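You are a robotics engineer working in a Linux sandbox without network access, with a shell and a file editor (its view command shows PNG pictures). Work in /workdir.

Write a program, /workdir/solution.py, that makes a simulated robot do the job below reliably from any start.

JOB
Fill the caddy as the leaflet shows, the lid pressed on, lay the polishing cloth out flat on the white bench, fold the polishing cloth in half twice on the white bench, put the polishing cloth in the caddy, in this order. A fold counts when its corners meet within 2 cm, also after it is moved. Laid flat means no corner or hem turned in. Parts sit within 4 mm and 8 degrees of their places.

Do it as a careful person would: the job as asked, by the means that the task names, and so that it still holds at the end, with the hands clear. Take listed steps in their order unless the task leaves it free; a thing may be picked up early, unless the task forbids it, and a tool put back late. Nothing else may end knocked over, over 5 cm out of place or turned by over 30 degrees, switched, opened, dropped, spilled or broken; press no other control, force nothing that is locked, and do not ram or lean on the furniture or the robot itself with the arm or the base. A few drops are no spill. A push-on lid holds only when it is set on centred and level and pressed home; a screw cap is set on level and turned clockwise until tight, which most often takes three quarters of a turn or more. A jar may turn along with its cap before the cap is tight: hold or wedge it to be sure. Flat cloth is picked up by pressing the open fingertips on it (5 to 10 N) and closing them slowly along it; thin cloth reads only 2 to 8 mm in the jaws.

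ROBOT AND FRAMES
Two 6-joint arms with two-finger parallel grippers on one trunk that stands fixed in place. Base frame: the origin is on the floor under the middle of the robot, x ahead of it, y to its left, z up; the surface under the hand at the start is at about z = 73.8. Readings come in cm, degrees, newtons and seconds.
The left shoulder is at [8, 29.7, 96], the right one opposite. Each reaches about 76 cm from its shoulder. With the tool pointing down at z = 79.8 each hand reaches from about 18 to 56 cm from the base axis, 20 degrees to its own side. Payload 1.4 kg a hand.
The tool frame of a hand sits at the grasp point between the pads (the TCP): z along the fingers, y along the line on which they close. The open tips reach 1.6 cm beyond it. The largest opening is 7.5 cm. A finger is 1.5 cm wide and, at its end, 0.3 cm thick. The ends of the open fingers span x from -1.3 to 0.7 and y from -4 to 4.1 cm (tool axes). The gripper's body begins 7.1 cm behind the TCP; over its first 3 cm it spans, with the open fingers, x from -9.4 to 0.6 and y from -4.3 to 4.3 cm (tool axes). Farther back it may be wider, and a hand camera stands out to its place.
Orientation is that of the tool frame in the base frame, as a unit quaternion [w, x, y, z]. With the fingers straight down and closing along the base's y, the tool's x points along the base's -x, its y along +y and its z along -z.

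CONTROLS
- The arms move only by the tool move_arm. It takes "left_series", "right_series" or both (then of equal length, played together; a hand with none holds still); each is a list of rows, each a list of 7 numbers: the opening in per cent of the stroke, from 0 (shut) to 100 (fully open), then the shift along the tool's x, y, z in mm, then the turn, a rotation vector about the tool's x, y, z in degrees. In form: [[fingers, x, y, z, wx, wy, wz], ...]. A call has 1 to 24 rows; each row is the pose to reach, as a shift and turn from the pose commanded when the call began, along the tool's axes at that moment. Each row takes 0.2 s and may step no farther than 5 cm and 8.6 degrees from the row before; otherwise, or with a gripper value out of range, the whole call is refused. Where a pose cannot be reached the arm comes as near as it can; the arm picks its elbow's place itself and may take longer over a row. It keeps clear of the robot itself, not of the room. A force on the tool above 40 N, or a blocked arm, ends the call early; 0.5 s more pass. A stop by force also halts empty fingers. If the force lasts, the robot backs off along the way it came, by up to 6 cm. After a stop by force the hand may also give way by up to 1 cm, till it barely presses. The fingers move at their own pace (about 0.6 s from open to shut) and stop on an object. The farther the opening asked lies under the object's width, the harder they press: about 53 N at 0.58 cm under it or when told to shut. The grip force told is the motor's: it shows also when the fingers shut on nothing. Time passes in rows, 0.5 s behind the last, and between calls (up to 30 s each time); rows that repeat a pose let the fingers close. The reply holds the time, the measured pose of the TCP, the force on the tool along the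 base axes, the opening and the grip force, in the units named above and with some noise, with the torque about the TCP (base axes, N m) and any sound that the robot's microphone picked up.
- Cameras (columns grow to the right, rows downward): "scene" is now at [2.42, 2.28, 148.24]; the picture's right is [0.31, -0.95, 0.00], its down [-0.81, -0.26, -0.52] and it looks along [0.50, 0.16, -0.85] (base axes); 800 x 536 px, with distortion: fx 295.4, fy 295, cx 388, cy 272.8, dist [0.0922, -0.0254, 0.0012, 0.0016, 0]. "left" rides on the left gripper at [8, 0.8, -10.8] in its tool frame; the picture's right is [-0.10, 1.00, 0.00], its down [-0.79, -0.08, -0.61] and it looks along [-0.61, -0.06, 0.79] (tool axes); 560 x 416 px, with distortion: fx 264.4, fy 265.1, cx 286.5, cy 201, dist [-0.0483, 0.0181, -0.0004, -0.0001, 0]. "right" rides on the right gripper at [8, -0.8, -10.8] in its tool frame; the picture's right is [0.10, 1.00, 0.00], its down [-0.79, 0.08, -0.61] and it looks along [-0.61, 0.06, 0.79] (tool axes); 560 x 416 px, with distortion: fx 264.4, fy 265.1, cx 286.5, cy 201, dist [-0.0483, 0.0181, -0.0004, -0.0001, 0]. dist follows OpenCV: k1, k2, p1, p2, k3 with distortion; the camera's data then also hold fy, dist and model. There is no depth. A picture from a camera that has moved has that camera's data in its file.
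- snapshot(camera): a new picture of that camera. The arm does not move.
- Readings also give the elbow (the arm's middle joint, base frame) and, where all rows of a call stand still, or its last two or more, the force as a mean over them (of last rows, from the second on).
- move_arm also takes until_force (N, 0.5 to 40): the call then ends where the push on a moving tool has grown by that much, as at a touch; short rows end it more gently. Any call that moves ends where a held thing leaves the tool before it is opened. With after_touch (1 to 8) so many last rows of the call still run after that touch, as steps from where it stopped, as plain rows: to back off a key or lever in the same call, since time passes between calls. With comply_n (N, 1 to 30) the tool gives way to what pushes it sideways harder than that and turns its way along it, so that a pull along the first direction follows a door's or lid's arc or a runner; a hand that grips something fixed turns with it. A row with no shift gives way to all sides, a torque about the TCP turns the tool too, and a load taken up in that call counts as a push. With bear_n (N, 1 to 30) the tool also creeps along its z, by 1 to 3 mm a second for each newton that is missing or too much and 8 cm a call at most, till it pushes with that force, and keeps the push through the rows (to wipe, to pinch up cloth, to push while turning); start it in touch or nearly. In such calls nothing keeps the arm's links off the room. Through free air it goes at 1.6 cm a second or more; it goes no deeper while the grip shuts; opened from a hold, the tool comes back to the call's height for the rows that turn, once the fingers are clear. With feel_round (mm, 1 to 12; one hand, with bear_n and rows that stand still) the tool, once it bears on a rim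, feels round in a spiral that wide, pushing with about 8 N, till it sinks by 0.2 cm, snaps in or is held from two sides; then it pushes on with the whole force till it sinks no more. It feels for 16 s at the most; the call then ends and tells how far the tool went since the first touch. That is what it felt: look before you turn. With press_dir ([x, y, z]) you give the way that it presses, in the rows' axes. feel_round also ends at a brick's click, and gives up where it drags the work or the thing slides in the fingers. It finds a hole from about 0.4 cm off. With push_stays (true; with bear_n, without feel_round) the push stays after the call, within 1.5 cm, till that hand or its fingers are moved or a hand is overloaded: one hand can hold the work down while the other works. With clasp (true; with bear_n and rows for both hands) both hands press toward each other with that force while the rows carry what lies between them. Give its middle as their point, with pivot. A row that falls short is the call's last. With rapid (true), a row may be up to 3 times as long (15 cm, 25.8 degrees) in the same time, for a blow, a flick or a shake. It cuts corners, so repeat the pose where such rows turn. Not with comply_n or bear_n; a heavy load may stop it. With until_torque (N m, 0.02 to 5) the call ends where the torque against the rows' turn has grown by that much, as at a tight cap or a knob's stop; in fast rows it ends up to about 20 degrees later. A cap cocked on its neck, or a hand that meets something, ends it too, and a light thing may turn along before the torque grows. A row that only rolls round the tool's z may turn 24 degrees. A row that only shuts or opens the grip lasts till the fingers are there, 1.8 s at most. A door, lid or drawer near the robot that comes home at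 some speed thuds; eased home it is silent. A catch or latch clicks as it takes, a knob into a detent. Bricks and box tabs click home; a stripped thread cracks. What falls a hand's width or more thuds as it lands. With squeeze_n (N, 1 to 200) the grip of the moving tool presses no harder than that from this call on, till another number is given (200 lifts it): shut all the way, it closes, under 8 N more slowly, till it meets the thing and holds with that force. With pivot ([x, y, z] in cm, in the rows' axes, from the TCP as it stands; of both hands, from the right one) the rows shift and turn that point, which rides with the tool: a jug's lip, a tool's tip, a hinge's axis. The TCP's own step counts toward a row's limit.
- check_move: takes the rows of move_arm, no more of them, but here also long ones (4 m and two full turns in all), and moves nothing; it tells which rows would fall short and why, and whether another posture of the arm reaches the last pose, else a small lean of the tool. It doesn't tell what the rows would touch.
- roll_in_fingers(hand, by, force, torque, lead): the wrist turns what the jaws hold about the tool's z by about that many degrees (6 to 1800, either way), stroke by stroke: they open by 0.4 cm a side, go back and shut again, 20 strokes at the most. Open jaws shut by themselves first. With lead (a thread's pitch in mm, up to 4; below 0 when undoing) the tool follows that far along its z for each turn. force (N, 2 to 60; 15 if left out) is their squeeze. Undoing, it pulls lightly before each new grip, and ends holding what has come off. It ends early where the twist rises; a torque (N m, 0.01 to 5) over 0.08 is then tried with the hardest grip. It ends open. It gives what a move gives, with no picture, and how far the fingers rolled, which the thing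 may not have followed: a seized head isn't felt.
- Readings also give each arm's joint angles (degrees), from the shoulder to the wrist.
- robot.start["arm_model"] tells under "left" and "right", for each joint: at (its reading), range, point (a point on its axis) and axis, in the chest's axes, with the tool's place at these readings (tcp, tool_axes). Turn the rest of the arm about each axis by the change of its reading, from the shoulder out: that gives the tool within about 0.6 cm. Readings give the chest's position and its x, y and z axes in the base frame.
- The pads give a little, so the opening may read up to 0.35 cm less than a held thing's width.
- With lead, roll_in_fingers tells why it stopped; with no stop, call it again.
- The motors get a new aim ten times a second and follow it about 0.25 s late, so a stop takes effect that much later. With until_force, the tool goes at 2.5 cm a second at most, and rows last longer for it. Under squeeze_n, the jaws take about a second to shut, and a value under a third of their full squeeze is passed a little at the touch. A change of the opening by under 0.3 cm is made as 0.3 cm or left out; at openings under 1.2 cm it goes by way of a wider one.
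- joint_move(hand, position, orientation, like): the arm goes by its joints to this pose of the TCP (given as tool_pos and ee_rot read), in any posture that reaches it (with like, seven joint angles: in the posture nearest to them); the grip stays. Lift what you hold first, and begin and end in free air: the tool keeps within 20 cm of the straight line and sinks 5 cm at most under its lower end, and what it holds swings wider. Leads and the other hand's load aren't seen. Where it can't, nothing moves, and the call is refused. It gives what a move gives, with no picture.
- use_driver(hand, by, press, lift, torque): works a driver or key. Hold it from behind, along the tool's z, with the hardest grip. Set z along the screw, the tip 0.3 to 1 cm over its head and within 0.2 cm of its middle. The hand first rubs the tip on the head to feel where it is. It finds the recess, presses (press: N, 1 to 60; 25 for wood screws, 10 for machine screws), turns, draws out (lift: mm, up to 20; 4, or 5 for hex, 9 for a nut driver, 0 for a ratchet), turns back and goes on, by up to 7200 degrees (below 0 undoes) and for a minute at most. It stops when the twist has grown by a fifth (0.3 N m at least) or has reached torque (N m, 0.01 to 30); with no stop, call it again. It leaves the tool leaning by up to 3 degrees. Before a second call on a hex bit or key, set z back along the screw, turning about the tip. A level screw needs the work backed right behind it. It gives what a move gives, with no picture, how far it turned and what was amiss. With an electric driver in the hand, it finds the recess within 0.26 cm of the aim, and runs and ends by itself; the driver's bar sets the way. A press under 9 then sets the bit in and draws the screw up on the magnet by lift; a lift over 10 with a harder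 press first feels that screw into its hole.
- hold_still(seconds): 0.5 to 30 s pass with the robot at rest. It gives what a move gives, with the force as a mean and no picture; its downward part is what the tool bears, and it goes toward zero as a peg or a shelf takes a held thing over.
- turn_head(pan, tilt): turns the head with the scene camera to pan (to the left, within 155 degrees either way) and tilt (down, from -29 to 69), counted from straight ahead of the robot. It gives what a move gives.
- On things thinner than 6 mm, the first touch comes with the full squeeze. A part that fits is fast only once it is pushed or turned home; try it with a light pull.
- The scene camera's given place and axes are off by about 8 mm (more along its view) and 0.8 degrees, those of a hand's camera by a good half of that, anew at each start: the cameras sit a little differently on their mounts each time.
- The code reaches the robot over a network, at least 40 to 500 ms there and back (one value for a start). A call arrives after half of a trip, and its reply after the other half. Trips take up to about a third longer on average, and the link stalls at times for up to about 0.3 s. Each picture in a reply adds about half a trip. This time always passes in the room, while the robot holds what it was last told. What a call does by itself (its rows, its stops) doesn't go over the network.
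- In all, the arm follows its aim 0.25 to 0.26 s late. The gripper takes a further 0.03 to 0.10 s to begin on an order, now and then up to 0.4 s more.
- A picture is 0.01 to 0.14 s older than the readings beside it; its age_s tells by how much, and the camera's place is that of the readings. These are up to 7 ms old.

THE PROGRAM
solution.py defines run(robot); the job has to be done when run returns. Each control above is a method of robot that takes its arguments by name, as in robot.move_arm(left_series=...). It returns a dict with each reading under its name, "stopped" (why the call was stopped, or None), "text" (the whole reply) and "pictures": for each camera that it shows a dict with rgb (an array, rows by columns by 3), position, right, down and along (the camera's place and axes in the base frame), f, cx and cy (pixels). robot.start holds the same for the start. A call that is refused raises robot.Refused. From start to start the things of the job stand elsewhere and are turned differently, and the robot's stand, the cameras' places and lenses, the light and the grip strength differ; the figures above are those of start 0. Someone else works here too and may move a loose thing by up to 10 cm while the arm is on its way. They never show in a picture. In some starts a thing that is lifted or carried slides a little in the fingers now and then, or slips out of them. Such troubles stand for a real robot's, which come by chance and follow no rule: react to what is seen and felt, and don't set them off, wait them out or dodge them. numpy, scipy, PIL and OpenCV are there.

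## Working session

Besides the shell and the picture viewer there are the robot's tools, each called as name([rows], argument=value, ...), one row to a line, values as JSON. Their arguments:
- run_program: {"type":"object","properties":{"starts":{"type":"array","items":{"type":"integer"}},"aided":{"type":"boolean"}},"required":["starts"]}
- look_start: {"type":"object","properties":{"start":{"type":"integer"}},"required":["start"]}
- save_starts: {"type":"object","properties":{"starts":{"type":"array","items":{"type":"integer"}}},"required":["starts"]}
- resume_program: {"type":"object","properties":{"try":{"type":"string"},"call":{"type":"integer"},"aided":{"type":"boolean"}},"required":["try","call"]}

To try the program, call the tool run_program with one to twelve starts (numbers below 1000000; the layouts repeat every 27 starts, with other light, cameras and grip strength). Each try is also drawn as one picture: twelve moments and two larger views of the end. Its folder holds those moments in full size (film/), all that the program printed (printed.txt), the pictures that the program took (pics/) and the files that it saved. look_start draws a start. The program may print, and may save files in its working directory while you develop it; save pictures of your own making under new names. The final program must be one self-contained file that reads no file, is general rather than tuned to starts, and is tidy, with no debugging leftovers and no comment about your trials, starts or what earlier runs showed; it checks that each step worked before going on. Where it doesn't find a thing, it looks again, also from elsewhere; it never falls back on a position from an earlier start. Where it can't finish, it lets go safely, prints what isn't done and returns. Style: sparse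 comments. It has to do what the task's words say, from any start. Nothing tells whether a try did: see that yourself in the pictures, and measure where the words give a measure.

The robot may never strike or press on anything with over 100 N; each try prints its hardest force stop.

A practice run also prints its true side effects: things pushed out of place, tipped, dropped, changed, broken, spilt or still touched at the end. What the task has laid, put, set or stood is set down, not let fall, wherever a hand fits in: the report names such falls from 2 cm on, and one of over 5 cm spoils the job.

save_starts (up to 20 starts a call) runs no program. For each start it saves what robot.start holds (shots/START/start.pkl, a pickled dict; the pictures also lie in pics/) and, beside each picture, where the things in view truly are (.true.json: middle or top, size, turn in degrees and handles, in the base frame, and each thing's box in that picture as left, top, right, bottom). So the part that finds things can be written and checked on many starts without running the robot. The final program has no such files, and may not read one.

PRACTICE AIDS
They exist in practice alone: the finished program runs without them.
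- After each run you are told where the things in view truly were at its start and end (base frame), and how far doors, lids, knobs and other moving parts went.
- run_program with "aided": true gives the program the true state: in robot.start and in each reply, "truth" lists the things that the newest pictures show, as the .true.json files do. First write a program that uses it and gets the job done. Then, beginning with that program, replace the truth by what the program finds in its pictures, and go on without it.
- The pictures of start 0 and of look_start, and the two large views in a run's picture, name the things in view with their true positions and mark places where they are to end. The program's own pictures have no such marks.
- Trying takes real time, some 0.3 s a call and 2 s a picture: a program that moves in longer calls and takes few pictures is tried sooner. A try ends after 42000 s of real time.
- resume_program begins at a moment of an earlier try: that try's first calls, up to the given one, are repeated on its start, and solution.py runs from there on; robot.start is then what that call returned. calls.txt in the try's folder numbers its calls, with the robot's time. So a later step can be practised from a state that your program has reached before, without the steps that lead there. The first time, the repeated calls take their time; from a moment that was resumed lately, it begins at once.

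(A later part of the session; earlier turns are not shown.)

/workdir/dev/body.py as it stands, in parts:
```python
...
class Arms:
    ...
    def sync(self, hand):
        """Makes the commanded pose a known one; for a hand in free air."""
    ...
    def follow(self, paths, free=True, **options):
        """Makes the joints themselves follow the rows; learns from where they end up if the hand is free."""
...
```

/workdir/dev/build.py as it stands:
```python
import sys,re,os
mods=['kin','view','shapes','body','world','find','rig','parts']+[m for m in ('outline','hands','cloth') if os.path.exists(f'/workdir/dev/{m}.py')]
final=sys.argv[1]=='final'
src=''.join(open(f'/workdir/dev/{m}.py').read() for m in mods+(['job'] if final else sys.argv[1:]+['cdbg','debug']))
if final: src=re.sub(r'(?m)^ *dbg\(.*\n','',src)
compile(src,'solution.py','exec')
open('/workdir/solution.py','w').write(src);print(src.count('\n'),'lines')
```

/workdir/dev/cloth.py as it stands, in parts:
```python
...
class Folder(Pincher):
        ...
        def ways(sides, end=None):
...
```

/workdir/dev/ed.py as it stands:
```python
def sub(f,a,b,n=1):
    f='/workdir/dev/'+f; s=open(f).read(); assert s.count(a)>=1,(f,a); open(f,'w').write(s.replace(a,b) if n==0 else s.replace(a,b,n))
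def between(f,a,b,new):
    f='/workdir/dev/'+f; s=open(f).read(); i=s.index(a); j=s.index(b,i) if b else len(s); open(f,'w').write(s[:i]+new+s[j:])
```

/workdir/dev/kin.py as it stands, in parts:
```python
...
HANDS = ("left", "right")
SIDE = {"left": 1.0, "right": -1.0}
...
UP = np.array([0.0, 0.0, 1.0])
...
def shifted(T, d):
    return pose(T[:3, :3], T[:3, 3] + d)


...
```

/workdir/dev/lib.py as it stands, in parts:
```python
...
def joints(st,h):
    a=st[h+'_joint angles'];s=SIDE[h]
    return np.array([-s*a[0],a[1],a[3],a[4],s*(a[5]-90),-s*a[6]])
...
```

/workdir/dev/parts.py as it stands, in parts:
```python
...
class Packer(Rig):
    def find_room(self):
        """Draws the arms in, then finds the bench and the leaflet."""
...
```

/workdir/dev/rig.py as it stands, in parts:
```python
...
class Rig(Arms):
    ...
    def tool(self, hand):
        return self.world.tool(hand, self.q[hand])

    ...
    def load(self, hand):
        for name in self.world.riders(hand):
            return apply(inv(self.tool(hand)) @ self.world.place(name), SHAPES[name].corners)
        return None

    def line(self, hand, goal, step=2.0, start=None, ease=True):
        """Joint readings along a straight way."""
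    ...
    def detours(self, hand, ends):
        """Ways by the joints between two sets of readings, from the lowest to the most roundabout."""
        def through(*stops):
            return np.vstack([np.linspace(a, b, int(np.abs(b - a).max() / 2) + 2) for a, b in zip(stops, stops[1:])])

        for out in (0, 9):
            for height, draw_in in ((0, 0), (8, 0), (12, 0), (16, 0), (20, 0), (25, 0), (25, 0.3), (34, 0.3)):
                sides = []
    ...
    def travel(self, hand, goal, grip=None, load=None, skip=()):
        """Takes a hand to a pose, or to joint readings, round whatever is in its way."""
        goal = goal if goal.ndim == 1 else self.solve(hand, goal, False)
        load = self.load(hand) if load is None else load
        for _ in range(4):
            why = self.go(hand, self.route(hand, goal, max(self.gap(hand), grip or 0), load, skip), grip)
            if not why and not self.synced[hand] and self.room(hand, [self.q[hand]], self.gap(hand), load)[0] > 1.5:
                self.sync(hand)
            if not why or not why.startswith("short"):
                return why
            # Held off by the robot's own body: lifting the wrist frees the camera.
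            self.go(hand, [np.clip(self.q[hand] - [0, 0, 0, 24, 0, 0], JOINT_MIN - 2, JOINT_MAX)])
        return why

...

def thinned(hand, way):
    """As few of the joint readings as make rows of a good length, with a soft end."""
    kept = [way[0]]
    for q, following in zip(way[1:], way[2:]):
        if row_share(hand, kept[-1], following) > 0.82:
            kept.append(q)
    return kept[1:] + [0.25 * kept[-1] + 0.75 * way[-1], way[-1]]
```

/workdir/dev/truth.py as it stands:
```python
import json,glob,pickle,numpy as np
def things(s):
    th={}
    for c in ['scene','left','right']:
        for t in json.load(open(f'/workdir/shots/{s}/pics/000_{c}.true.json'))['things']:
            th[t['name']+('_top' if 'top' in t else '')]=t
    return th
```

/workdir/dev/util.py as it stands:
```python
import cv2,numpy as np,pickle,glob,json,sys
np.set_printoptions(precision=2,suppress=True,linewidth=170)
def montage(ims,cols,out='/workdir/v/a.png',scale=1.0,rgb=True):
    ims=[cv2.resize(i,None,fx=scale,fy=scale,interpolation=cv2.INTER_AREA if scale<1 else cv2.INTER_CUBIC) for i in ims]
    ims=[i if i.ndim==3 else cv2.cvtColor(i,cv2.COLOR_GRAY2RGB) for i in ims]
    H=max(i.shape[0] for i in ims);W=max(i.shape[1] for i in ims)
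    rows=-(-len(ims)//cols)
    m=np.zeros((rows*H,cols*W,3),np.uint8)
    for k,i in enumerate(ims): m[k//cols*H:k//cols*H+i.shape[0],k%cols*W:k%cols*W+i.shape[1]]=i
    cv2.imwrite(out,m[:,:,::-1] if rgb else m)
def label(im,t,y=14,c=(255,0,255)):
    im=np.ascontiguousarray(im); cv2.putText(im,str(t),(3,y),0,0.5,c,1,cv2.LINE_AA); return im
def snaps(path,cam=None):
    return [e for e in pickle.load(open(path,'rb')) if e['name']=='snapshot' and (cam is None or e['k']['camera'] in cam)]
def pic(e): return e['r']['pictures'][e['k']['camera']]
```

```bash
cd /workdir/dev && sed -n 251,470p cloth.py; cat cdbg.py; cat lg tl
```

```text
        self.let_go(hands, self.creased)
        return {hand: way[-1, :3] for hand, way in ways.items()}

    def spread(self, outline, luck):
        """Lifts the cloth by one or two tips and lays it down again, more open than before."""
        hold, ways = self.best_hold(outline, luck)
        by_hem = isinstance(hold.get("left"), Corner)
        squares = {hand: 0.6 if by_hem else tip.square for hand, tip in hold.items()}
        self.released = [(tip.point, 0.0) for tip in hold.values()]
        for hand in sorted(hold, key=lambda hand: -squares[hand]):
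            (self.take_hem if by_hem else self.take_tip)(hand, ways[hand][0], hold[hand])
        self.carry({hand: way[1:3] for hand, way in ways.items()})
        if len(hold) == 2:
            self.stretch()
        hands = [hand for hand in hold if self.has_cloth(hand)]
        if not hands:
            raise Slip("the cloth has slipped")
        self.park([hand for hand in hold if hand not in hands])
        if len(hands) == 2 and by_hem:
            ends = self.lay(hands, [inward_turn(hold) + 180], SINGLE)
        else:
            ends = self.lay(hands, range(0, 360, 180 if len(hands) == 2 else 30), TIP)
        self.released = [(ends[hand], squares[hand]) for hand in hands]

    # Folding

    def page_turn(self, ends):
        """The best way for one hand to turn an end of the doubled cloth onto the other; these are the loose corners."""
        best = (np.inf,)
        for hand, (corner, mate) in itertools.product(HANDS, (ends, ends[::-1])):
            start = self.hem_stance(corner, DOUBLE)
            way = [start, moved(start, corner.inward * 8 + UP * 8)] + self.onto(mate, DOUBLE, start[3], ARC)
            remote = (max(0, norm((mate.point - arm_root("right")) * LEVEL) - 50) / 8) ** 2
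            if remote < best[0] and max(norm((stance[:3] - arm_root(hand)) * LEVEL) for stance in way) < 70:
                cost, ways = self.choose({hand: way}, 16, flip=0.5)
                best = min(best, (cost + remote, ways, hand, corner, mate), key=lambda plan: plan[0])
        return best

    def plan_doubling(self, outline):
        """Ways from the ends of a middle line, up, and trailing out to where the next fold can be made."""
        def ways(sides, end=None):
            across = unit(sides["left"][0].point - sides["right"][1].point)
            ways = {}
            for hand, (a, b) in sides.items():
                start = stance_at(self.grounded((a.point + b.point) / 2 + a.inward * RIDGE.aside), heading(-across * SIDE[hand]))
                ways[hand] = [start, moved(start, UP * 16)]
                for x, z in DOUBLING if end else ():
                    point = apply(end[0], [x * end[1], SIDE[hand] * (CLOTH_SIDE / 2 - RIDGE.aside), z])
                    ways[hand].append(stance_at(point, start[3] + wrap(heading(end[0][:3, 1]) - heading(across))))
            return ways

        trials, hems = [], outline.hems()
        for k in range(4):
            sides, ahead = {"left": hems[k], "right": hems[k - 2]}, left_of(hems[k][0].inward)
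            least = self.choose(ways(sides), 10, flip=0.5)[0] if ahead @ self.site[:3, 0] > -0.3 else np.inf
            for turn, run, aside, sense in itertools.product(range(-40, 41, 20), range(-9, 10, 3), range(-6, 7, 3), (1, -1)) if least < 20 else ():
                end = self.site @ pose(rot_z(turn), [run, aside, 0])
                strip = plane_grid(end, (CLOTH_SIDE / 4, CLOTH_SIDE / 2), CLOTH_SIDE / 12).reshape(-1, 3)
                cost = self.crowding(strip) + max(0, 2 - self.distance(strip - end[:3, 0] * sense * 10 + UP, ["cloth"]).min()) * 2
                cost += (turn / 40) ** 2 + (run / 9) ** 2 + (aside / 6) ** 2 + 1.5 * (1 - sense * ahead @ self.creased)
                trials.append((cost, least, sides, (end, sense)))
        best = (np.inf,)
        for cost, least, sides, (end, sense) in sorted(trials, key=lambda trial: trial[0] + trial[1])[:120]:
            if cost + least + 2 < best[0]:
                x, y = end[:3, 0] * sense, end[:3, 1]
                cost += self.page_turn([Corner(end[:3, 3] - (x / 2 + s * y) * CLOTH_SIDE / 2, x, s * y) for s in (1, -1)])[0]
                if cost + least < best[0]:
                    strain, found = self.choose(ways(sides, (end, sense)), 10, flip=0.5)
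                    best = min(best, (cost + strain, found, sides, x), key=lambda plan: plan[0])
        if np.isinf(best[0]):
            raise Blocked("the cloth lies badly for folding")
        dbg("lay", self, *best[:2])
        dbg("sense", self, best[3] @ self.creased, best[3] @ self.site[:3, 0])
        return best[1:]

    def take_ridge(self, starts, sides):
        """Pinches the cloth up along its middle line, at both ends. Gives the stances used."""
        for hand, (a, b) in sides.items():
            self.hover(hand, moved(starts[hand], UP * 8 - toward(starts[hand][3]) * 3), RIDGE.bite + MARGIN)
            outline = self.close_look(hand, starts[hand][:3])
            found = [outline.corner(end) for end in (a, b)]
            dbg("corner", self, outline, a, found[0]); dbg("corner", self, outline, b, found[1])
            if not all(found):
                raise Slip("the cloth wasn't where it had been seen")
            starts[hand] = moved(starts[hand], (found[0].point + found[1].point - a.point - b.point) * LEVEL / 2)
        for hand in HANDS:
            self.touch(hand, starts[hand], RIDGE.force)
        self.play({hand: [(self.order[hand], gap) for gap in np.linspace(self.grip[hand], RIDGE.half, 10)[1:]] for hand in HANDS}, squeeze_n=12)
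        dbg("tell", self, "half", starts["left"][3], HANDS)
        self.carry({hand: [moved(starts[hand], UP * RIDGE.lift)] for hand in HANDS}, 1.0)
        self.play({hand: [(self.order[hand], 0.0)] * 2 for hand in HANDS}, squeeze_n=7)
        self.carry({hand: [moved(starts[hand], UP * 3)] for hand in HANDS})
        for hand in HANDS:
            self.sync(hand)
        if not all(map(self.has_cloth, HANDS)):
            raise Slip("the cloth wasn't gripped")
        return starts

    def first_fold(self, outline):
        """Lifts the cloth by its middle line and trails it out doubled. Gives the side on which the hems meet."""
        ways, sides, ahead = self.plan_doubling(outline)
        starts = self.take_ridge({hand: way[0] for hand, way in ways.items()}, sides)
        between = ways["left"][-1, :3] - ways["right"][-1, :3]
        for hand, way in ways.items():
            way[1] += starts[hand] - way[0]
            way[2:, :3] += SIDE[hand] * (unit(between) * self.span() - between) / 2
        self.carry({hand: way[1:2] for hand, way in ways.items()})
        self.settle({hand: way[2:] for hand, way in ways.items()})
        dbg("tell", self, "hang", heading(ahead), HANDS[:1])
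        self.carry({hand: way[3:] for hand, way in ways.items()}, 1.5)
        dbg("tell", self, "down", heading(ahead), HANDS)
        self.play({hand: [(self.order[hand], 3.0)] * 2 for hand in HANDS})
        self.carry({hand: [moved(way[-1], ahead * x + UP * z) for x, z in ((2, 2), (-3, 9))] for hand, way in ways.items()})
        dbg("tell", self, "free", heading(ahead), HANDS)
        return -ahead

    def take_layers(self, hand, way, corner, grip):
        """Lifts a hem of the folded cloth and sees that no layer stays behind."""
        self.make_way(hand, way)
        start = self.take_hem(hand, way[0], corner, grip, FOLDED)
        corner = Corner(corner.point + start[:3] - way[0, :3], corner.along, corner.inward)
        self.carry({hand: [way[1] + start - way[0]]}, 1.5, free=True)
        dbg("down", self, {hand: corner})
        stayed = self.close_look(hand, corner.point).share(np.array([corner.at(a, b) for a in range(9) for b in (0.5, 1.5, 2.5)]))
        dbg("stayed", self, float(stayed[1]))
        if stayed[1] > 0.2 or not self.has_cloth(hand):
            self.carry({hand: [moved(start, UP * 1.5)]}, 1.5)
            self.let_go([hand], -corner.inward)
            raise Slip("a layer of the cloth stayed behind")

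    def second_fold(self, outline, side):
        """Turns one end of the doubled cloth over onto the other. Gives the side on which they meet."""
        best = self.page_turn([end.turned() for end in outline.hem(side)])
        if np.isinf(best[0]):
            raise Blocked("the cloth lies badly for folding")
        dbg("lay", self, *best[:2])
        _, ways, hand, corner, mate = best
        way = ways[hand]
        self.take_layers(hand, way, corner, DOUBLE)
        self.carry({hand: way[1:-3]}, 1.5, free=True)
        for stage in (slice(-3, -2), slice(-2, None)):
            outline = self.close_look(hand, mate.point)
            found = outline.corner(mate, FOLDED)
            dbg("corner", self, outline, mate, found)
            if found:
                way[:], mate = [gone_along(stance, mate, found) for stance in way], found
            self.carry({hand: way[stage]}, 1.2, free=True)
        self.carry({hand: way[-1:]}, free=True)
        dbg("down", self, {hand: mate})
        self.let_go([hand], -mate.inward)
        dbg("down", self, None)
        return corner.inward

    def stow(self, outline, sides):
        """Carries the folded cloth by its loose hems and trails it over the rim into the tray."""
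        def path(corner, sense):
            caddy, start = self.world.place("caddy"), self.hem_stance(corner, FOURFOLD)
            turn = wrap(heading(caddy[:3, 0] * sense) - heading(corner.inward))
            along, inward = np.array([corner.along, corner.inward]) @ rot_z(turn).T
            place = Corner(apply(caddy, TRAY_MIDDLE) - (along + inward) * CLOTH_SIDE / 4, along, inward)
            lift = [moved(start, corner.inward * ahead + UP * z) for ahead, z in ((0, 0), (6, 7), (8, 22))]
            return lift + self.onto(place, FOURFOLD, start[3] + turn, OVER_RIM)

        best = (np.inf,)
        for hand, (side, other), sense in itertools.product(HANDS, (sides, sides[::-1]), (1, -1)):
            corner = max(outline.hem(side), key=lambda end: end.point @ other)
            cost, ways = self.choose({hand: path(corner, sense)}, 16, flip=0.5)
            best = min(best, (cost, ways, hand, corner, sense), key=lambda plan: plan[0])
        if np.isinf(best[0]):
            raise Blocked("the folded cloth can't be brought to the caddy")
        dbg("lay", self, *best[:2])
        _, ways, hand, corner, sense = best
        way = ways[hand]
        self.take_layers(hand, way, corner, FOURFOLD)
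        self.carry({hand: way[2:4]}, 1.5, free=True)
        view = self.look(hand)
        if not self.see_seat(view, None) and not self.track(view, "caddy"):
            self.track(self.look(), "caddy")
        dbg("down", self, {hand: corner})
        way[:, :3] = np.array(path(corner, sense))[:, :3]
        self.carry({hand: way[3:]}, 1.2, free=True)
        dbg("down", self, None)
        self.let_go([hand], unit((way[-1] - way[-2])[:3] * LEVEL))
        dbg("down", self, None)

    def put_down(self):
        """After a mishap: lowers what the hands hold of the cloth onto the bench."""
        hands = [hand for hand in HANDS if self.has_cloth(hand)]
        if hands:
            self.carry({hand: [np.r_[self.grounded(self.stance[hand]) + UP * 1.5, self.stance[hand][3:]]] for hand in hands})
            self.let_go(hands, np.zeros(3))

    def pack_cloth(self):
        """Takes the cloth on, step by step, from whatever state it is seen in."""
        sides, lays, area, astray, dice = self.sides, 0, 0.0, False, np.random.default_rng(0)
        for _ in range(40):
            outline = self.see_cloth()
            dbg("cloth", self, outline, sides)
            while sides and outline.flaw(sides) > 1:
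                sides.pop()
            self.site = self.find_site()
            try:
                if astray or (not sides and outline.flaw(sides) > 1 + 0.03 * lays):
                    sides[:], lays, astray = [], lays + 1, False
                    self.stale, area = (self.stale + 1) * (abs(outline.area - area) < 40), outline.area
                    self.spread(outline, lambda: dice.normal(0, 0.03 + 0.06 * self.stale))
                elif len(sides) < 2:
                    sides.append(self.second_fold(outline, sides[0]) if sides else self.first_fold(outline))
                else:
                    return self.stow(outline, sides)
            except Slip as slip:
                dbg("slip", self, slip)
                astray = isinstance(slip, Blocked)
                self.put_down()
        raise Trouble("the cloth isn't folded")


def _DL(rig, p):
    a = apply(inv(rig.bench), p); return np.round(np.stack([a[..., 0] + BENCH_HALF[0], BENCH_HALF[1] - a[..., 1], a[..., 2]], -1), 1)
def _corners(rig):
    c = _D.truth.get('polishing cloth')
    if not c or 'own_corners' not in c: return None
    return np.array(c['own_corners']) + apply(rig.world.place('caddy'), UP * 1.5) - _D.truth['caddy']['centre']
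def _meet(P):
    if P is None: return ''
    D = spatial.distance.cdist(P, P)
    return 'MEET %s all %.1f xy %.1f' % (np.round(min([D[0, 1], D[2, 3]], [D[0, 3], D[1, 2]], key=max), 1), D.max(), spatial.distance.pdist(P[:, :2]).max())
def dbg_flaw(o, *m): o.measures = m
def dbg_cloth(rig, o, sides):
    v = _D.view; S = 6
    d, l = np.meshgrid(np.arange(47, -3, -1 / S), np.arange(-1, 64, 1 / S), indexing='ij')
    im = sample(v.rgb, v.project(apply(rig.bench, np.stack([d - BENCH_HALF[0], BENCH_HALF[1] - l, 0 * d], -1))))
    def px(p): a = _DL(rig, v.at_height(v.project(p), rig.world.level)); return np.array([int((a[1] + 1) * S), int((47 - a[0]) * S)])
    for t in o.vertices(): cv2.putText(im, '%.0f' % (100 * t.square), tuple(px(t.point - t.inward * 2) + [-8, 4]), 0, 0.45, (255, 0, 0), 1)
    P = _corners(rig); f = o.flaw(sides)
    for k, p in enumerate(P if P is not None else []):
        cv2.circle(im, tuple(px(p)), 2, (0, 0, 255), -1); cv2.putText(im, str(k), tuple(px(p) + [3, -3]), 0, 0.4, (0, 0, 255), 1)
    dbg('image', rig, 'top', im)
    say('CLOTH', len(sides), 'area %.2f' % (o.area / CLOTH_SIDE ** 2), 'flaw', float(f), *[np.round(m, 1) for m in o.measures if f < 3], *(('open', _D.truth['polishing cloth']['lies_open'], np.round(P[:, 2] - rig.world.level, 1) if f < 3 else '', _meet(P) if sides else '') if P is not None else ()))
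    if f < 1.5 or not getattr(_D, 'once', 0): _D.once = 1; dbg('stage', rig, 's%d' % _D.calls); _D.notes.pop()
    _D.notes.append('%s%.0f' % ('aFG'[len(sides)], 100 * o.area / CLOTH_SIDE ** 2))
    _D.n = getattr(_D, 'n', 0) + 1
    if _D.n > globals().get('MAXN', 99) or (globals().get('STRICT') and sides and f > 1): raise KeyError('enough')
def dbg_close(rig, v, o): o.view = v
def dbg_corner(rig, o, c, f):
    im = sample(o.view.rgb, o.view.project(plane_grid(o.plane, o.half, o.CELL)))
    def px(p): return tuple(np.round((apply(inv(o.plane), p)[:2] + o.half) / o.CELL).astype(int)[::-1].tolist())
    cv2.circle(im, px(c.point), 2, (255, 0, 0), -1)
    for leg in (f.along, f.inward) if f else []: cv2.line(im, px(f.point), px(f.point + 6 * leg), (0, 0, 255), 1)
    P = _corners(rig); b = ''; A = np.array([c.along, c.inward, UP])
    if P is not None and f:
        low = P[P[:, 2] < rig.world.level + 2.5]; b = (f.point - low[np.argmin(norm((low - f.point) * LEVEL))]) if len(low) else np.zeros(3)
        _D.bias = {**getattr(_D, 'bias', {}), o.view.hand: b * LEVEL * (norm(b * LEVEL) < 2)}; b = np.round(A @ b, 1)
    say('  corner', f and np.round(A @ (f.point - c.point), 1)[:2], 'seen-true', b)
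    cv2.imwrite('k%03d.jpg' % _D.calls, im[::-1, ::-1, ::-1])
def dbg_hold(rig, value, cost, hold): say('  hold', float(value), float(cost), *['%s %s %.2f' % (h[0], _DL(rig, t.point)[:2], getattr(t, 'square', 9)) for h, t in hold.items()])
def _ways(rig, ways): return ['%s %s>%s roll %.0f>%.0f tilt %d bank %d lean %s' % (h[0], *[_DL(rig, s[:3])[:2].round().astype(int) for s in w[[0, -1]]], *[s[3] - heading(s[:3] - arm_root(h)) for s in w[[0, -1]]], w[0, 4], w[-1, 5], rig.reach(h, w[-1])[1]) for h, w in (ways or {}).items()]
def dbg_lay(rig, cost, ways): say('  lay', float(cost), *_ways(rig, ways))
def dbg_half(rig, h): _D.half = '%.1f/%.0f' % (rig.gap(h), rig.state[h + '_finger_force'])
def dbg_pinch(rig, h, gap, s): say('  pinch', h, _D.half, gap, s.round()); _D.pinches = getattr(_D, 'pinches', []) + [gap]
def _fmt(v): return '[' + ' '.join('%.1f' % x for x in v) + ']'
def dbg_mates(rig, mates): _D.mates = mates
def dbg_down(rig, mates):
    _D.mates = mates = mates or _D.mates
    for h, m in mates.items() if globals().get('DOWN') else []:
        v = rig.look(h); cv2.imwrite('p%03d.jpg' % _D.calls, v.rgb[:, :, ::-1]); P = _corners(rig); t = rig.tips(h); A = np.array([m.along, m.inward, UP])
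        if P is None: continue
        near = [k for k in range(4) if norm((P[k] - t) * LEVEL) < 11 and P[k, 2] > t[2] - 14]
        say('  DOWN', h[0], 'z %.1f' % (t[2] - rig.world.level), rig.gap(h), *['%d%s' % (k, np.round(A @ (P[k] + getattr(_D, 'bias', {}).get(h, 0) - rig.grounded(t)), 1)) for k in near], _meet(P) if len(near) > 1 else '')
def dbg_end(rig):
    rig.look(); say('END', _meet(_corners(rig))); _D.notes.append(_meet(_corners(rig)))
def dbg_tell(rig, tag, azimuth, hands):
    if not globals().get('DOWN'): return
    for h in hands: v = rig.look(h); cv2.imwrite('m%03d.jpg' % _D.calls, v.rgb[:, :, ::-1])
    P = _corners(rig); A = np.array([toward(azimuth + 90), toward(azimuth), UP])
    if P is not None: say('T', tag, *['%.2f' % rig.gap(h) for h in HANDS], *[_fmt(A @ (p - rig.grounded(P.mean(0)))) for p in P], _meet(P))
#!/bin/bash
# lg run start from to [exclude]
d=$(ls -d /workdir/runs/$(printf %03d $1)_start$2* | head -1)
awk -v a=$3 -v b=$4 '$1+0>=a&&$1+0<=b' $d/log.txt | grep -v "${5:-zzzz}" | cut -c1-${6:-130} | tr -s ' '
#!/bin/bash
cd /workdir/dev; ./lg $1 ${2:-42} 0 990 'follow\|route\| obs \|touch\| inf \|^ \| hold \|stretch\|corner\|STAGE' 170 | cut -d' ' -f1,3- | sed 's/\[ /[/g; s/ \]/]/g' | head -60
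```

```bash
cd /workdir/dev && cat debug.py; cat t6.py; cat lib.py; cat sh.py; cat ed.py; ls ../runs | tail -30
```

```text
import time as _time, pickle as _pickle, os as _os, traceback as _tb
np.set_printoptions(precision=2, suppress=True, linewidth=200)
_N = {'tin':'beeswax tin','lid':'tin lid','brush':'round wax brush','flask':'small oil flask','cork':'cork block','stand':'brush stand','caddy':'caddy','cloth':'polishing cloth'}
class _D:
    log = None; calls = 0; truth = {}; clock = 0; replies = []; last = {}; notes = []; mates = {}
class Spy:
    def __init__(self, robot):
        self.r = robot; self.start = robot.start; self.Refused = robot.Refused; self.note(robot.start, 'start', {})
    def note(self, r, name, k):
        t = r.get('truth')
        for x in ((t['things'] if isinstance(t, dict) else t) if t else []):
            _D.truth[x['name'] + ('_top' if 'top' in x else '')] = x
        _D.clock = r.get('clock', _D.clock); _D.last = r
        slim = {a: b for a, b in r.items() if a not in ('pictures', 'text')}
        slim['pictures'] = {c: {a: b for a, b in p.items() if a != 'rgb'} for c, p in r.get('pictures', {}).items()}
        _D.replies.append((name, k, slim))
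        odd = {a: b for a, b in slim.items() if b and not a.startswith(('left_', 'right_', 'chest', 'head', 'clock', 'truth', 'pictures', 'arm_model')) and 'joints allow' not in a and 'stops so far' not in a}
        if odd and _D.calls > getattr(_D, 'quiet', 0): _D.quiet = _D.calls + 6 * ('stopped' not in odd); say('  !', str(odd).replace(' hand out of reach, approached as far as the arm can', '')[:110])
    def __getattr__(self, name):
        def f(**k):
            if _time.time() - _D.t0 > globals().get('LIMIT', 3000): raise KeyError('time')
            r = getattr(self.r, name)(**k); _D.calls += 1; self.note(r, name, k); return r
        return f
def say(*a):
    if _D.log is None: _D.log = open('log.txt', 'w')
    print('%d %.0fs' % (_D.calls, _D.clock), *[('%.2f' % x if isinstance(x, float) else x) for x in a], file=_D.log, flush=True)
def _err(rig, name):
    t = _D.truth.get(_N.get(name))
    if t is None or name not in rig.world.on: return ''
    return 'err %s' % (apply(rig.world.place(name), UP * SHAPES[name].height / 2) - t['centre'])
def dbg(kind, rig, *a):
    if kind == 'follow':
        paths, why = a
        say('    follow', *['%s n%d %s' % (h[0], len(p), rig.q[h] - p[-1][0]) for h, p in paths.items()], why or '')
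    elif kind == 'look':
        a[0].n = _D.calls; _D.view = a[0]
        _D.replies[-1][2]['view'] = dict(T=a[0].T, white=getattr(a[0], 'white', None), q=dict(rig.q), bench=rig.bench if 'bench' in rig.world.slot else None, tools={h: rig.tool(h) for h in HANDS}, gaps={h: rig.gap(h) for h in HANDS}, clear=np.packbits(a[0].clear), things={n: rig.world.place(n) for n in rig.world.on})
    elif kind == 'observe':
        view, name, support = a
        say('   obs', view.hand, name, float(support), _err(rig, name))
        if support < 0.62:
            im = view.rgb.copy(); im[~view.clear] //= 2
            for p in np.round(edge_pixels(view, SHAPES[name], inv(view.T) @ rig.world.place(name))[1]).astype(int): im[p[1]:p[1] + 2, p[0]:p[0] + 2] = (255, 0, 255)
            cv2.imwrite('o%03d_%s.jpg' % (view.n, name), im[:, :, ::-1])
    elif kind == 'track': say('  track', a[0].hand, a[1], float(a[2]), a[3] is not None and a[3][:3, 3], a[3] is not None and a[3][2, 2] < .9 and 'LYING')
    elif kind == 'route': say('   route', a[0], a[1], float(a[2]), a[3])
    elif kind == 'plan':
        b = a[1]; say('PLAN', a[0], float(b[0]), *((b[1], b[2].tilt, b[2].azimuth, b[3], b[4] is not None and b[4][:3, 3]) if len(b) > 2 else a[2:]))
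    elif kind == 'at': say('  at', a[1], (rig.tool(a[0]) - a[2])[:3, 3], rig.state[a[0] + '_wrist_force'])
    elif kind == 'align': say('  align', *a)
    elif kind == 'say': say('  ', a[1], rig.tool(a[0])[:3, 3], rig.gap(a[0]), rig.state[a[0] + '_wrist_force'])
    elif kind == 'slip': say('SLIP', a[0]); _D.notes.append('%d:%s' % (_D.calls, a[0]))
    elif kind == 'stage':
        say('STAGE', *a); _D.notes.append('%s@%d' % (a[0], _D.calls))
        _pickle.dump({k: v.__dict__ if k == 'world' else v for k, v in rig.__dict__.items() if k not in ('robot', 'state')}, open('state_%s.pkl' % a[0], 'wb'))
    elif kind == 'image': cv2.imwrite('c%03d_%s.jpg' % (_D.calls, a[0]), a[1][:, :, ::-1])
    elif 'dbg_' + kind in globals(): globals()['dbg_' + kind](rig, *a)
    else: say(kind, *a)
_run = run
def run(robot):
    t = _D.t0 = _time.time()
    try:
        _run(Spy(robot))
    except Exception:
        say(_tb.format_exc()); print(_tb.format_exc().splitlines()[-1])
    print(' '.join(_D.notes)[-400:], 'real %.0fs' % (_time.time() - t))
    _pickle.dump(_D.replies, open('replies.pkl', 'wb'))
from lib import *
def fake(s):
    d=pickle.load(open(f'/workdir/shots/{s}/start.pkl','rb'));th=things(s)
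    class R: start=d
    r=Packer.__new__(Packer);Arms.__init__(r,R);r.world=w=World({});w.q=r.q;tb=th['white bench_top']
    w.reset('bench',[*tb['top'][:2],tb['yaw']+90,tb['top'][2]],[.1]*4)
    for n,N in NAMES.items():
        if N in th: w.put(n,pose(rot_z(th[N]['yaw']*(n in('caddy','cork','stand'))),[*th[N]['centre'][:2],w.level]))
    if 'stand' not in w.on: w.put('stand',r.bench@pose(p=[-7,-13,0]))
    w.put('leaflet',r.bench@pose(p=[10,-7,0]))
    c=np.array(th['polishing cloth']['centre']) if 'polishing cloth' in th else None
    r.heap=np.zeros((0,3)) if c is None else c+np.random.default_rng(0).uniform(-1,1,(40,3))*[7,4,0]
    return r
if __name__=='__main__':
  def dbg(k,*a):
    global out
    if k=='plan':
        b=a[2];out+=' | %s %.1f'%(a[1],b[0])+(' %s t%d%s'%(b[1][0],b[2].tilt,' RELAY' if b[4] is not None else '') if len(b)>2 else ' (%d,%d)'%a[3:5])
  import lib;lib.dbg=dbg
  for s in map(int,sys.argv[1:]):
    r=fake(s);out='';t=time.time()
    if 'caddy' not in r.world.on: print(s,'no caddy');continue
    for n in PARTS:
        if n in r.world.on:
            try: r.plan(n)
            except Trouble as e: pass
        r.world.put(n,r.seat(n),on='caddy')
    print(s,out,'%.0fs'%(time.time()-t))
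import sys,time,os; sys.path.insert(0,'/workdir/dev')
from util import *
from truth import things
MODS=[m for m in ('kin','view','shapes','body','world','find','rig','parts','outline','hands','cloth','job') if os.path.exists(f'/workdir/dev/{m}.py')]
def dbg(*a,**k): pass
for m in MODS: exec(compile(open(f'/workdir/dev/{m}.py').read(),f'/workdir/dev/{m}.py','exec'))
NAMES={'tin':'beeswax tin','lid':'tin lid','brush':'round wax brush','flask':'small oil flask','cork':'cork block','stand':'brush stand','caddy':'caddy'}
def joints(st,h):
    a=st[h+'_joint angles'];s=SIDE[h]
    return np.array([-s*a[0],a[1],a[3],a[4],s*(a[5]-90),-s*a[6]])
def mask_robot(v,st):
    B=inv(v.T);m=v.hull(apply(B,SHELF.corners+SHELF_AT),3)
    for h in HANDS:
        q=joints(st,h)
        for a,b,r in limbs(h,q): m|=v.hull(apply(B,np.vstack([a+BALL*(r+.7),b+BALL*(r+.7)])),3)
        for P in gripper_parts(7.5): m|=v.hull(apply(B@fk(h,q),P),5)
    v.clear=~m
def draw(v,shape,T,im,c=(255,0,255)):
    _,px,_=edge_pixels(v,shape,T)
    for p in np.round(px).astype(int): im[p[1],p[0]]=c
def run_dir(n,s): return f'/workdir/runs/{int(n):03d}_start{s}'
_R={}
def replies(d):
    if d not in _R: _R[d]=pickle.load(open(d+'/replies.pkl','rb'))
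    return _R[d]
def looks(d): return [k for k,r in enumerate(replies(d)) if r[0]=='snapshot']
def get_view(d,n):
    name,k,r=replies(d)[n];cam=k['camera'];p=dict(r['pictures'][cam])
    F=[f for f in sorted(glob.glob(d+'/pics/*.png'),key=lambda f:int(os.path.basename(f).split('_')[0])) if not os.path.basename(f).startswith('000')]
    L=looks(d);p['rgb']=cv2.imread(F[L.index(n)-len(L)])[:,:,::-1].copy()
    v=View(p);v.hand=None if cam=='scene' else cam;i=v.info=r.get('view');v.n=n
    if i:
        v.T=i['T'];v.white=i['white'];v.clear=np.unpackbits(i['clear'])[:v.height*v.width].reshape(v.height,v.width)>0
    t=r.get('truth');v.truth={x['name']+('_top' if 'top' in x else ''):x for x in ((t['things'] if isinstance(t,dict) else t) if t else [])}
    return v
from lib import *
# sh.py cols scale run:start:call,call ...
ims=[]
for a in sys.argv[3:]:
    n,s,c=a.split(':');d=run_dir(n,s)
    for k in c.split(','):
        if '-' in k and k[0].isdigit():
            lo,hi=map(int,k.split('-'));ks=[x for x in looks(d) if lo<=x<=hi]
        elif k.isdigit(): ks=[int(k)]
        else:
            ims+=[label(cv2.imread(f)[:,:,::-1],os.path.basename(f)[:-4]) for f in sorted(glob.glob(f'{d}/{k}*.jpg'))];continue
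        for x in ks:
            im=get_view(d,x).rgb
            if im.shape[1]==800: im=im[20:436,120:680]
            ims.append(label(im,f'{s}:{x}'))
montage(ims,int(sys.argv[1]),scale=float(sys.argv[2]))
def sub(f,a,b,n=1):
    f='/workdir/dev/'+f; s=open(f).read(); assert s.count(a)>=1,(f,a); open(f,'w').write(s.replace(a,b) if n==0 else s.replace(a,b,n))
def between(f,a,b,new):
    f='/workdir/dev/'+f; s=open(f).read(); i=s.index(a); j=s.index(b,i) if b else len(s); open(f,'w').write(s[:i]+new+s[j:])
055_start3
056_start28
056_start30
056_start31
056_start33
056_start35
056_start37
056_start38
056_start42
057_start42
058_start42
059_start42
060_start42
061_start42
062_start42
063_start42
064_start42
065_start42
066_start0
066_start1
066_start10
066_start17
066_start18
066_start2
066_start23
066_start26
066_start3
066_start4
066_start5
066_start8
```

```bash
cd /workdir/dev && ./lg 66 26 0 40 'zzz' 150 | head -50; python - <<'E'
from lib import *
seen=set()
for s in sorted(map(int,os.listdir('/workdir/shots'))):
    d=pickle.load(open(f'/workdir/shots/{s}/start.pkl','rb'))
    if s<27 or s%27==26: print(s,*[ (np.round(joints(d,h)).astype(int).tolist(), np.round(d[h+'_tool_pos']).astype(int).tolist()) for h in HANDS], d['head pan, tilt'])
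E
```

```text
0 0s RIDGE 5.90
3 2s ! {'left': "row 1 (row 1: the arm would meet the robot's body; short by 2.8 cm and 0.0 degrees)", 'right': "row 
3 2s follow l n10 [ 51.38 -4.15 63.69 -50.91 1. 14.98] r n15 [ 61. -3.9 63.5 -51.26 0.69 -15.05] short: row 1 (row 1: the arm would
4 4s follow l n1 [-0.42 0.51 2.15 9.93 0.04 -1.45] r n1 [-0.66 -0. -0. 0.77 0.67 0.01] 
5 5s follow l n10 [ 50.74 -3.35 60.65 -52.24 -0.12 12.87] r n13 [ 55.71 -3.1 54.43 -65. 0.65 -13.59] stopped in row 4 (left hand): the 
6 7s follow l n1 [-0.38 1.19 3.09 13.14 -0.41 -3.03] r n1 [ 0.11 0.05 0.13 -0.56 0.07 0.36] 
7 8s follow l n10 [ 50.75 -1.84 60.71 -55.38 -2.53 9.24] r n13 [ 50.55 -2.13 50.41 -82.68 0.71 -12.21] stopped in row 5 (left hand): the 
8 10s follow l n1 [-0.03 0.85 3. 13.78 -0.66 -2.66] r n1 [ 0.25 -0.34 0.35 -0.17 0.33 0.9 ] 
9 11s follow l n9 [ 50.82 -0.75 60.33 -57.14 -4.88 5.09] r n13 [ 49.28 -2.06 49.14 -102.49 0.25 -11.44] stopped in row 4 (left hand)
10 13s follow l n1 [-0.15 0.03 2.78 15.44 -0.14 -2.12] r n1 [-0.03 -0.37 0.32 -0.07 0.05 0.42] 
13 15s obs None bench 0.93 
13 15s route left 38 0.30 [-4.49 2.6 ]
14 18s ! {'left': "row 2 (row 2: the arm would meet the robot's body; short by 2.8 cm and 5.0 degrees)"}
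14 18s follow l n12 [ 58.37 0.67 59.55 -57.96 -2.84 1.45] short: row 2 (row 2: the arm would meet the robot's body; short by 2.8 cm and 5.0 
15 19s follow l n1 [-0.35 0.92 0.7 19.33 -1.16 -3. ] 
15 19s route left 37 0.30 [-3.41 2.6 ]
16 21s follow l n11 [ 54.69 2.61 58.22 -57.37 -0.04 -3.95] stopped in row 4 (left hand): the force on the tool passed its limit at 51 N (the 
16 21s route left 35 0.09 [-3.91 2.6 ]
17 22s follow l n9 [ 38.24 2.94 58.13 -57.49 1.78 -4.54] stopped in row 3 (left hand): the force on the tool passed its limit at 46 N (the r
17 22s route left 35 0.14 [-3.86 2.6 ]
18 23s follow l n9 [ -5.29 3.43 57.75 -57.55 -0.59 -3.91] stopped in row 4 (left hand): the force on the tool passed its limit at 44 N (the r
18 23s route right 56 0.80 [2.6 2.6]
19 28s follow r n18 [ 0.05 -0.23 0.63 -0.34 -1.09 0.03] 
21 29s track None caddy 0.80 [ 3.18 -60.18 74.88] False
21 29s obs None caddy 0.84 err [-0.21 -0.26 0.29]
21 29s track None tin 0.84 [ 47.41 -45.13 74.89] False
21 29s obs None tin 0.87 err [ 0.23 -0.93 0.25]
21 29s track None lid 0.94 [ 36.58 -57.26 74.89] False
21 29s obs None lid 0.98 err [-0.03 -0.86 0.23]
21 29s track None brush 0.16 [ -9.42 -45.55 74.89] False
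21 29s track None flask 0.66 [ 18.05 -36.63 74.89] False
21 29s obs None flask 0.87 err [ 0.1 -0.49 0.23]
21 29s track None cork 0.83 [ 34.51 -43.35 74.88] False
21 29s obs None cork 0.90 err [ 0.12 -0.85 0.24]
21 29s track None stand 0.00 False False
21 29s route left 34 0.08 [-3.77 2.6 ]
22 34s ! {'stopped': 'stopped in row 3 (left hand): the force on the tool passed its limit at 45 N (the readings are fr
22 34s follow l n11 [ 52.86 4.16 57.21 -56.85 1.38 -4.42] stopped in row 3 (left hand): the force on the tool passed its limit at 45 N (the 
22 34s route left 34 0.16 [-3.83 2.6 ]
23 35s ! {'stopped': 'stopped in row 3 (left hand): the force on the tool passed its limit at 46 N (the readings are fr
23 35s follow l n10 [ 36.82 4.48 57.07 -56.75 2.71 -4.94] stopped in row 3 (left hand): the force on the tool passed its limit at 46 N (the 
23 35s route left 34 0.21 [-3.81 2.6 ]
24 36s ! {'stopped': 'stopped in row 3 (left hand): the force on the tool passed its limit at 46 N (the readings are fr
24 36s follow l n9 [ -7.48 4.88 56.76 -56.75 1.61 -4.8 ] stopped in row 3 (left hand): the force on the tool passed its limit at 46 N (the r
24 36s route right 21 0.80 [2.6 2.6]
25 39s follow r n9 [-0.07 0.08 0.28 -0.49 -0.22 -0.39] 
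27 40s calibrate right 0.8848301 [ 0.83 -0.1 0.29 -0.05 -3.39 -2.81]
27 40s obs right bench 0.79 
27 40s obs right lid 0.88 err [-0.08 -1.09 0.3 ]
27 40s obs right cork 1.00 err [ 0.11 -0.99 0.32]
0 ([-8, 3, 106, 72, 1, -8], [29, 26, 96]) ([48, 25, 78, 76, 1, 48], [27, -1, 96]) [18.0, 58.6]
1 ([-16, 14, 92, 74, 0, -16], [34, 20, 97]) ([31, 16, 89, 75, 1, 31], [31, -12, 97]) [5.2, 56.0]
2 ([-51, 31, 70, 78, -1, -51], [27, -2, 96]) ([-11, -8, 111, 76, 1, -12], [25, -34, 98]) [-22.7, 61.9]
3 ([-30, 13, 81, 85, -1, -29], [30, 14, 102]) ([31, 15, 86, 78, -1, 31], [31, -13, 98]) [-2.4, 60.8]
4 ([-41, 10, 87, 82, 0, -40], [26, 9, 101]) ([22, 21, 85, 73, 1, 22], [36, -16, 96]) [-2.5, 61.0]
5 ([-21, 20, 86, 73, 1, -21], [36, 17, 96]) ([29, 13, 89, 78, 1, 30], [31, -13, 99]) [-4.6, 61.8]
6 ([-46, 21, 82, 76, 1, -46], [27, 4, 97]) ([11, 6, 100, 73, 1, 11], [31, -24, 97]) [-9.3, 60.4]
7 ([-18, 16, 89, 75, -1, -18], [35, 19, 97]) ([43, 15, 89, 75, 1, 43], [26, -6, 97]) [4.2, 60.1]
8 ([-40, 8, 87, 85, -1, -39], [25, 10, 102]) ([15, 12, 92, 76, 0, 15], [33, -21, 98]) [-0.6, 59.2]
9 ([-45, 18, 81, 80, -1, -44], [27, 5, 99]) ([11, 6, 103, 70, 1, 11], [31, -24, 96]) [-8.5, 58.1]
10 ([-44, 16, 88, 75, 1, -44], [27, 6, 97]) ([11, 6, 94, 79, 1, 11], [31, -24, 100]) [-14.1, 59.4]
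11 ([-35, 23, 80, 76, 1, -35], [33, 8, 96]) ([16, 13, 94, 72, 1, 16], [34, -21, 96]) [-13.6, 60.2]
12 ([-18, 15, 90, 74, 0, -18], [35, 20, 97]) ([-27, 6, 96, 79, -1, -27], [28, -44, 99]) [8.5, 56.2]
13 ([-17, 15, 93, 72, -1, -17], [34, 20, 96]) ([44, 18, 89, 73, -1, 44], [27, -5, 96]) [11.4, 61.6]
14 ([-44, 17, 79, 83, 0, -44], [27, 6, 101]) ([26, 7, 89, 83, 1, 26], [29, -16, 102]) [-3.4, 57.4]
15 ([-44, 17, 79, 83, -1, -44], [27, 6, 101]) ([27, 8, 98, 73, 1, 27], [29, -16, 97]) [-7.9, 54.3]
16 ([-17, 14, 90, 75, 0, -17], [34, 20, 97]) ([45, 19, 84, 76, 0, 45], [27, -4, 97]) [9.7, 58.9]
17 ([-40, 10, 85, 85, -1, -40], [26, 9, 102]) ([42, 14, 79, 85, 0, 42], [27, -7, 102]) [3.6, 54.7]
18 ([-54, 36, 58, 84, -1, -53], [27, -5, 97]) ([-20, 1, 106, 73, 0, -19], [28, -39, 97]) [-33.8, 56.3]
19 ([-45, 18, 80, 81, 0, -44], [27, 5, 99]) ([14, 10, 92, 77, 0, 14], [33, -22, 99]) [-11.0, 61.6]
20 ([-30, 13, 92, 73, -1, -30], [31, 13, 97]) ([28, 11, 96, 73, 1, 28], [30, -15, 97]) [0.4, 55.5]
21 ([-31, 16, 87, 76, 0, -31], [31, 12, 98]) ([20, 19, 88, 73, 1, 20], [35, -17, 96]) [5.4, 60.2]
22 ([-45, 18, 86, 76, 1, -44], [27, 5, 97]) ([9, 4, 88, 87, 0, 9], [30, -26, 103]) [-10.5, 60.9]
23 ([-28, 11, 97, 72, 0, -28], [30, 15, 96]) ([30, 13, 94, 73, 1, 30], [30, -13, 96]) [2.3, 64.2]
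24 ([-40, 9, 88, 83, -1, -40], [25, 10, 101]) ([42, 14, 82, 82, 0, 42], [27, -7, 101]) [8.8, 61.6]
25 ([-12, 8, 93, 81, 0, -12], [31, 24, 100]) ([45, 18, 88, 72, 0, 45], [27, -5, 96]) [15.2, 57.8]
26 ([0, -52, 164, 29, 1, 15], [24, 31, 88]) ([0, -52, 164, 29, 1, -15], [24, -31, 88]) [-56.4, 53.4]
53 ([-50, 28, 73, 79, -1, -49], [27, 0, 97]) ([-59, 2, 106, 71, -1, -58], [16, -54, 96]) [-52.6, 57.7]
80 ([-50, 27, 74, 77, 0, -49], [27, 0, 96]) ([-59, 1, 99, 80, 0, -58], [16, -54, 100]) [-50.8, 44.4]
107 ([-20, 19, 88, 72, 1, -20], [36, 18, 95]) ([35, 23, 83, 74, 1, 35], [32, -8, 95]) [4.5, 59.3]
134 ([-51, 31, 64, 84, -1, -51], [27, -2, 98]) ([-59, 2, 93, 85, 0, -59], [16, -54, 102]) [-40.4, 45.3]
```

```bash
cd /workdir/dev && python - <<'E'
from lib import *
ims=[cv2.imread(f'/workdir/shots/26/pics/000_{c}.png')[:,:,::-1] for c in ('scene','left','right')]
ims[0]=ims[0][60:476,120:680]
montage([np.ascontiguousarray(i) for i in ims],3,scale=0.8)
E
```

```text
(no output)
```

View /workdir/v/a.png

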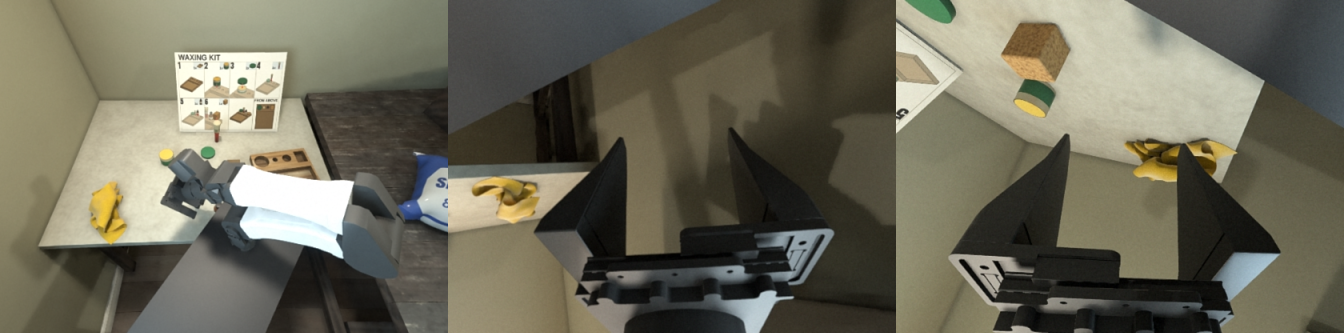

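```bash
cd /workdir/dev && python - <<'E'
from ed import *
between('parts.py','        for _ in range(4):\n            tucked','        for hand in HANDS:\n            self.sync(hand)','''        ways = {}
        for hand in HANDS:
            q, T, tucked = self.q[hand], self.tool(hand), np.array([pan + 5 * SIDE[hand], -48, 100, 80, 0, 0])
            if q[2] < 150:
                way = self.line(hand, shifted(T, UP * max(0, 96 - T[2, 3])), 3, ease=False)
            else:
                # A folded arm has to take its camera round its own shoulder.
                way = through(q, np.r_[tucked[0], q[1:3], q[3] - 24, 0, 0], tucked - [0, 0, 0, 20, 0, 0])
            ways[hand] = [(q, self.grip[hand]) for q in thinned(hand, [*way, *through(way[-1], tucked)])]
        self.follow(ways)
''')
sub('rig.py','''        def through(*stops):
            return np.vstack([np.linspace(a, b, int(np.abs(b - a).max() / 2) + 2) for a, b in zip(stops, stops[1:])])

''','')
sub('rig.py','''def thinned(hand, way):''','''def through(*stops):
    return np.vstack([np.linspace(a, b, int(np.abs(b - a).max() / 2) + 2) for a, b in zip(stops, stops[1:])])


def thinned(hand, way):''')
E
cat > r0.py <<'E'

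def run(robot):
    rig = Folder(robot)
    rig.find_room()
    print({h: rig.q[h].round() for h in HANDS})
E
python build.py r0 && python sh.py 6 0.55 66:8:c
```

```text
2672 lines
```

View /workdir/v/a.png

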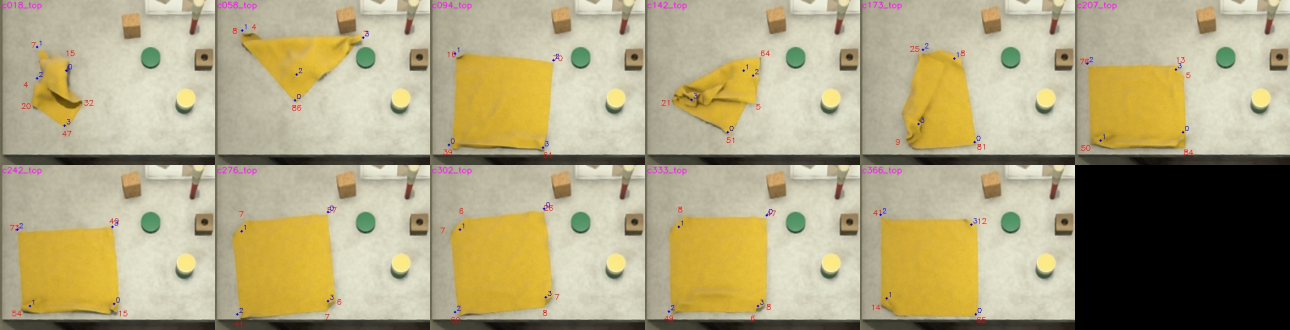

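run_program(starts=[26], aided=true)

```text
start 26: the program ran to its end; ended at 16 s after 14 calls; force stops 3, the hardest at 110 N; side effects: none; picture: runs/067_start26/film.png
truly, at the start (base frame, cm): caddy middle [3.4, -59.9, 76.1], turned -136.0 degrees; beeswax tin middle [47.2, -44.2, 76.8], turned -123.0 degrees; round wax brush middle [37.4, -64.0, 80.1], turned -67.0 degrees; small oil flask middle [17.8, -36.0, 78.8], turned 113.0 degrees; cork block middle [34.4, -42.5, 77.0], turned 29.0 degrees; tin lid middle [36.6, -56.4, 75.2], turned -136.0 degrees; polishing cloth middle [49.6, -17.1, 77.2], its own corners [[49.1, -22.8, 74.7], [57.4, -24.6, 75.8], [53.0, -13.2, 77.4], [39.8, -9.6, 74.7]], 19% lying open; white bench top [38.7, -53.9, 74.6], turned -144.0 degrees; brush stand middle [24.1, -55.9, 75.8], turned -144.0 degrees
truly, at the end (base frame, cm): caddy middle [3.4, -59.9, 76.1], turned -136.0 degrees; beeswax tin middle [47.2, -44.2, 76.8], turned -123.0 degrees; round wax brush middle [37.4, -64.0, 80.1], turned -67.0 degrees; small oil flask middle [17.8, -36.0, 78.8], turned 113.0 degrees; cork block middle [34.4, -42.5, 77.0], turned 29.0 degrees; tin lid middle [36.6, -56.4, 75.2], turned -136.0 degrees; polishing cloth middle [49.6, -17.1, 77.2], its own corners [[49.1, -22.8, 74.7], [57.4, -24.6, 75.8], [53.0, -13.2, 77.4], [39.8, -9.6, 74.7]], 19% lying open; white bench top [38.7, -53.9, 74.6], turned -144.0 degrees; caddy top [0.6, -57.0, 75.2], turned -136.0 degrees; leaflet middle [41.7, -79.0, 87.9], turned -146.0 degrees
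{'left': array([ -4., -32., 142.,  48.,  -4.,   9.]), 'right': array([-30.,  15.,  85.,  55.,  -1.,  -0.])}
 real 17s
```

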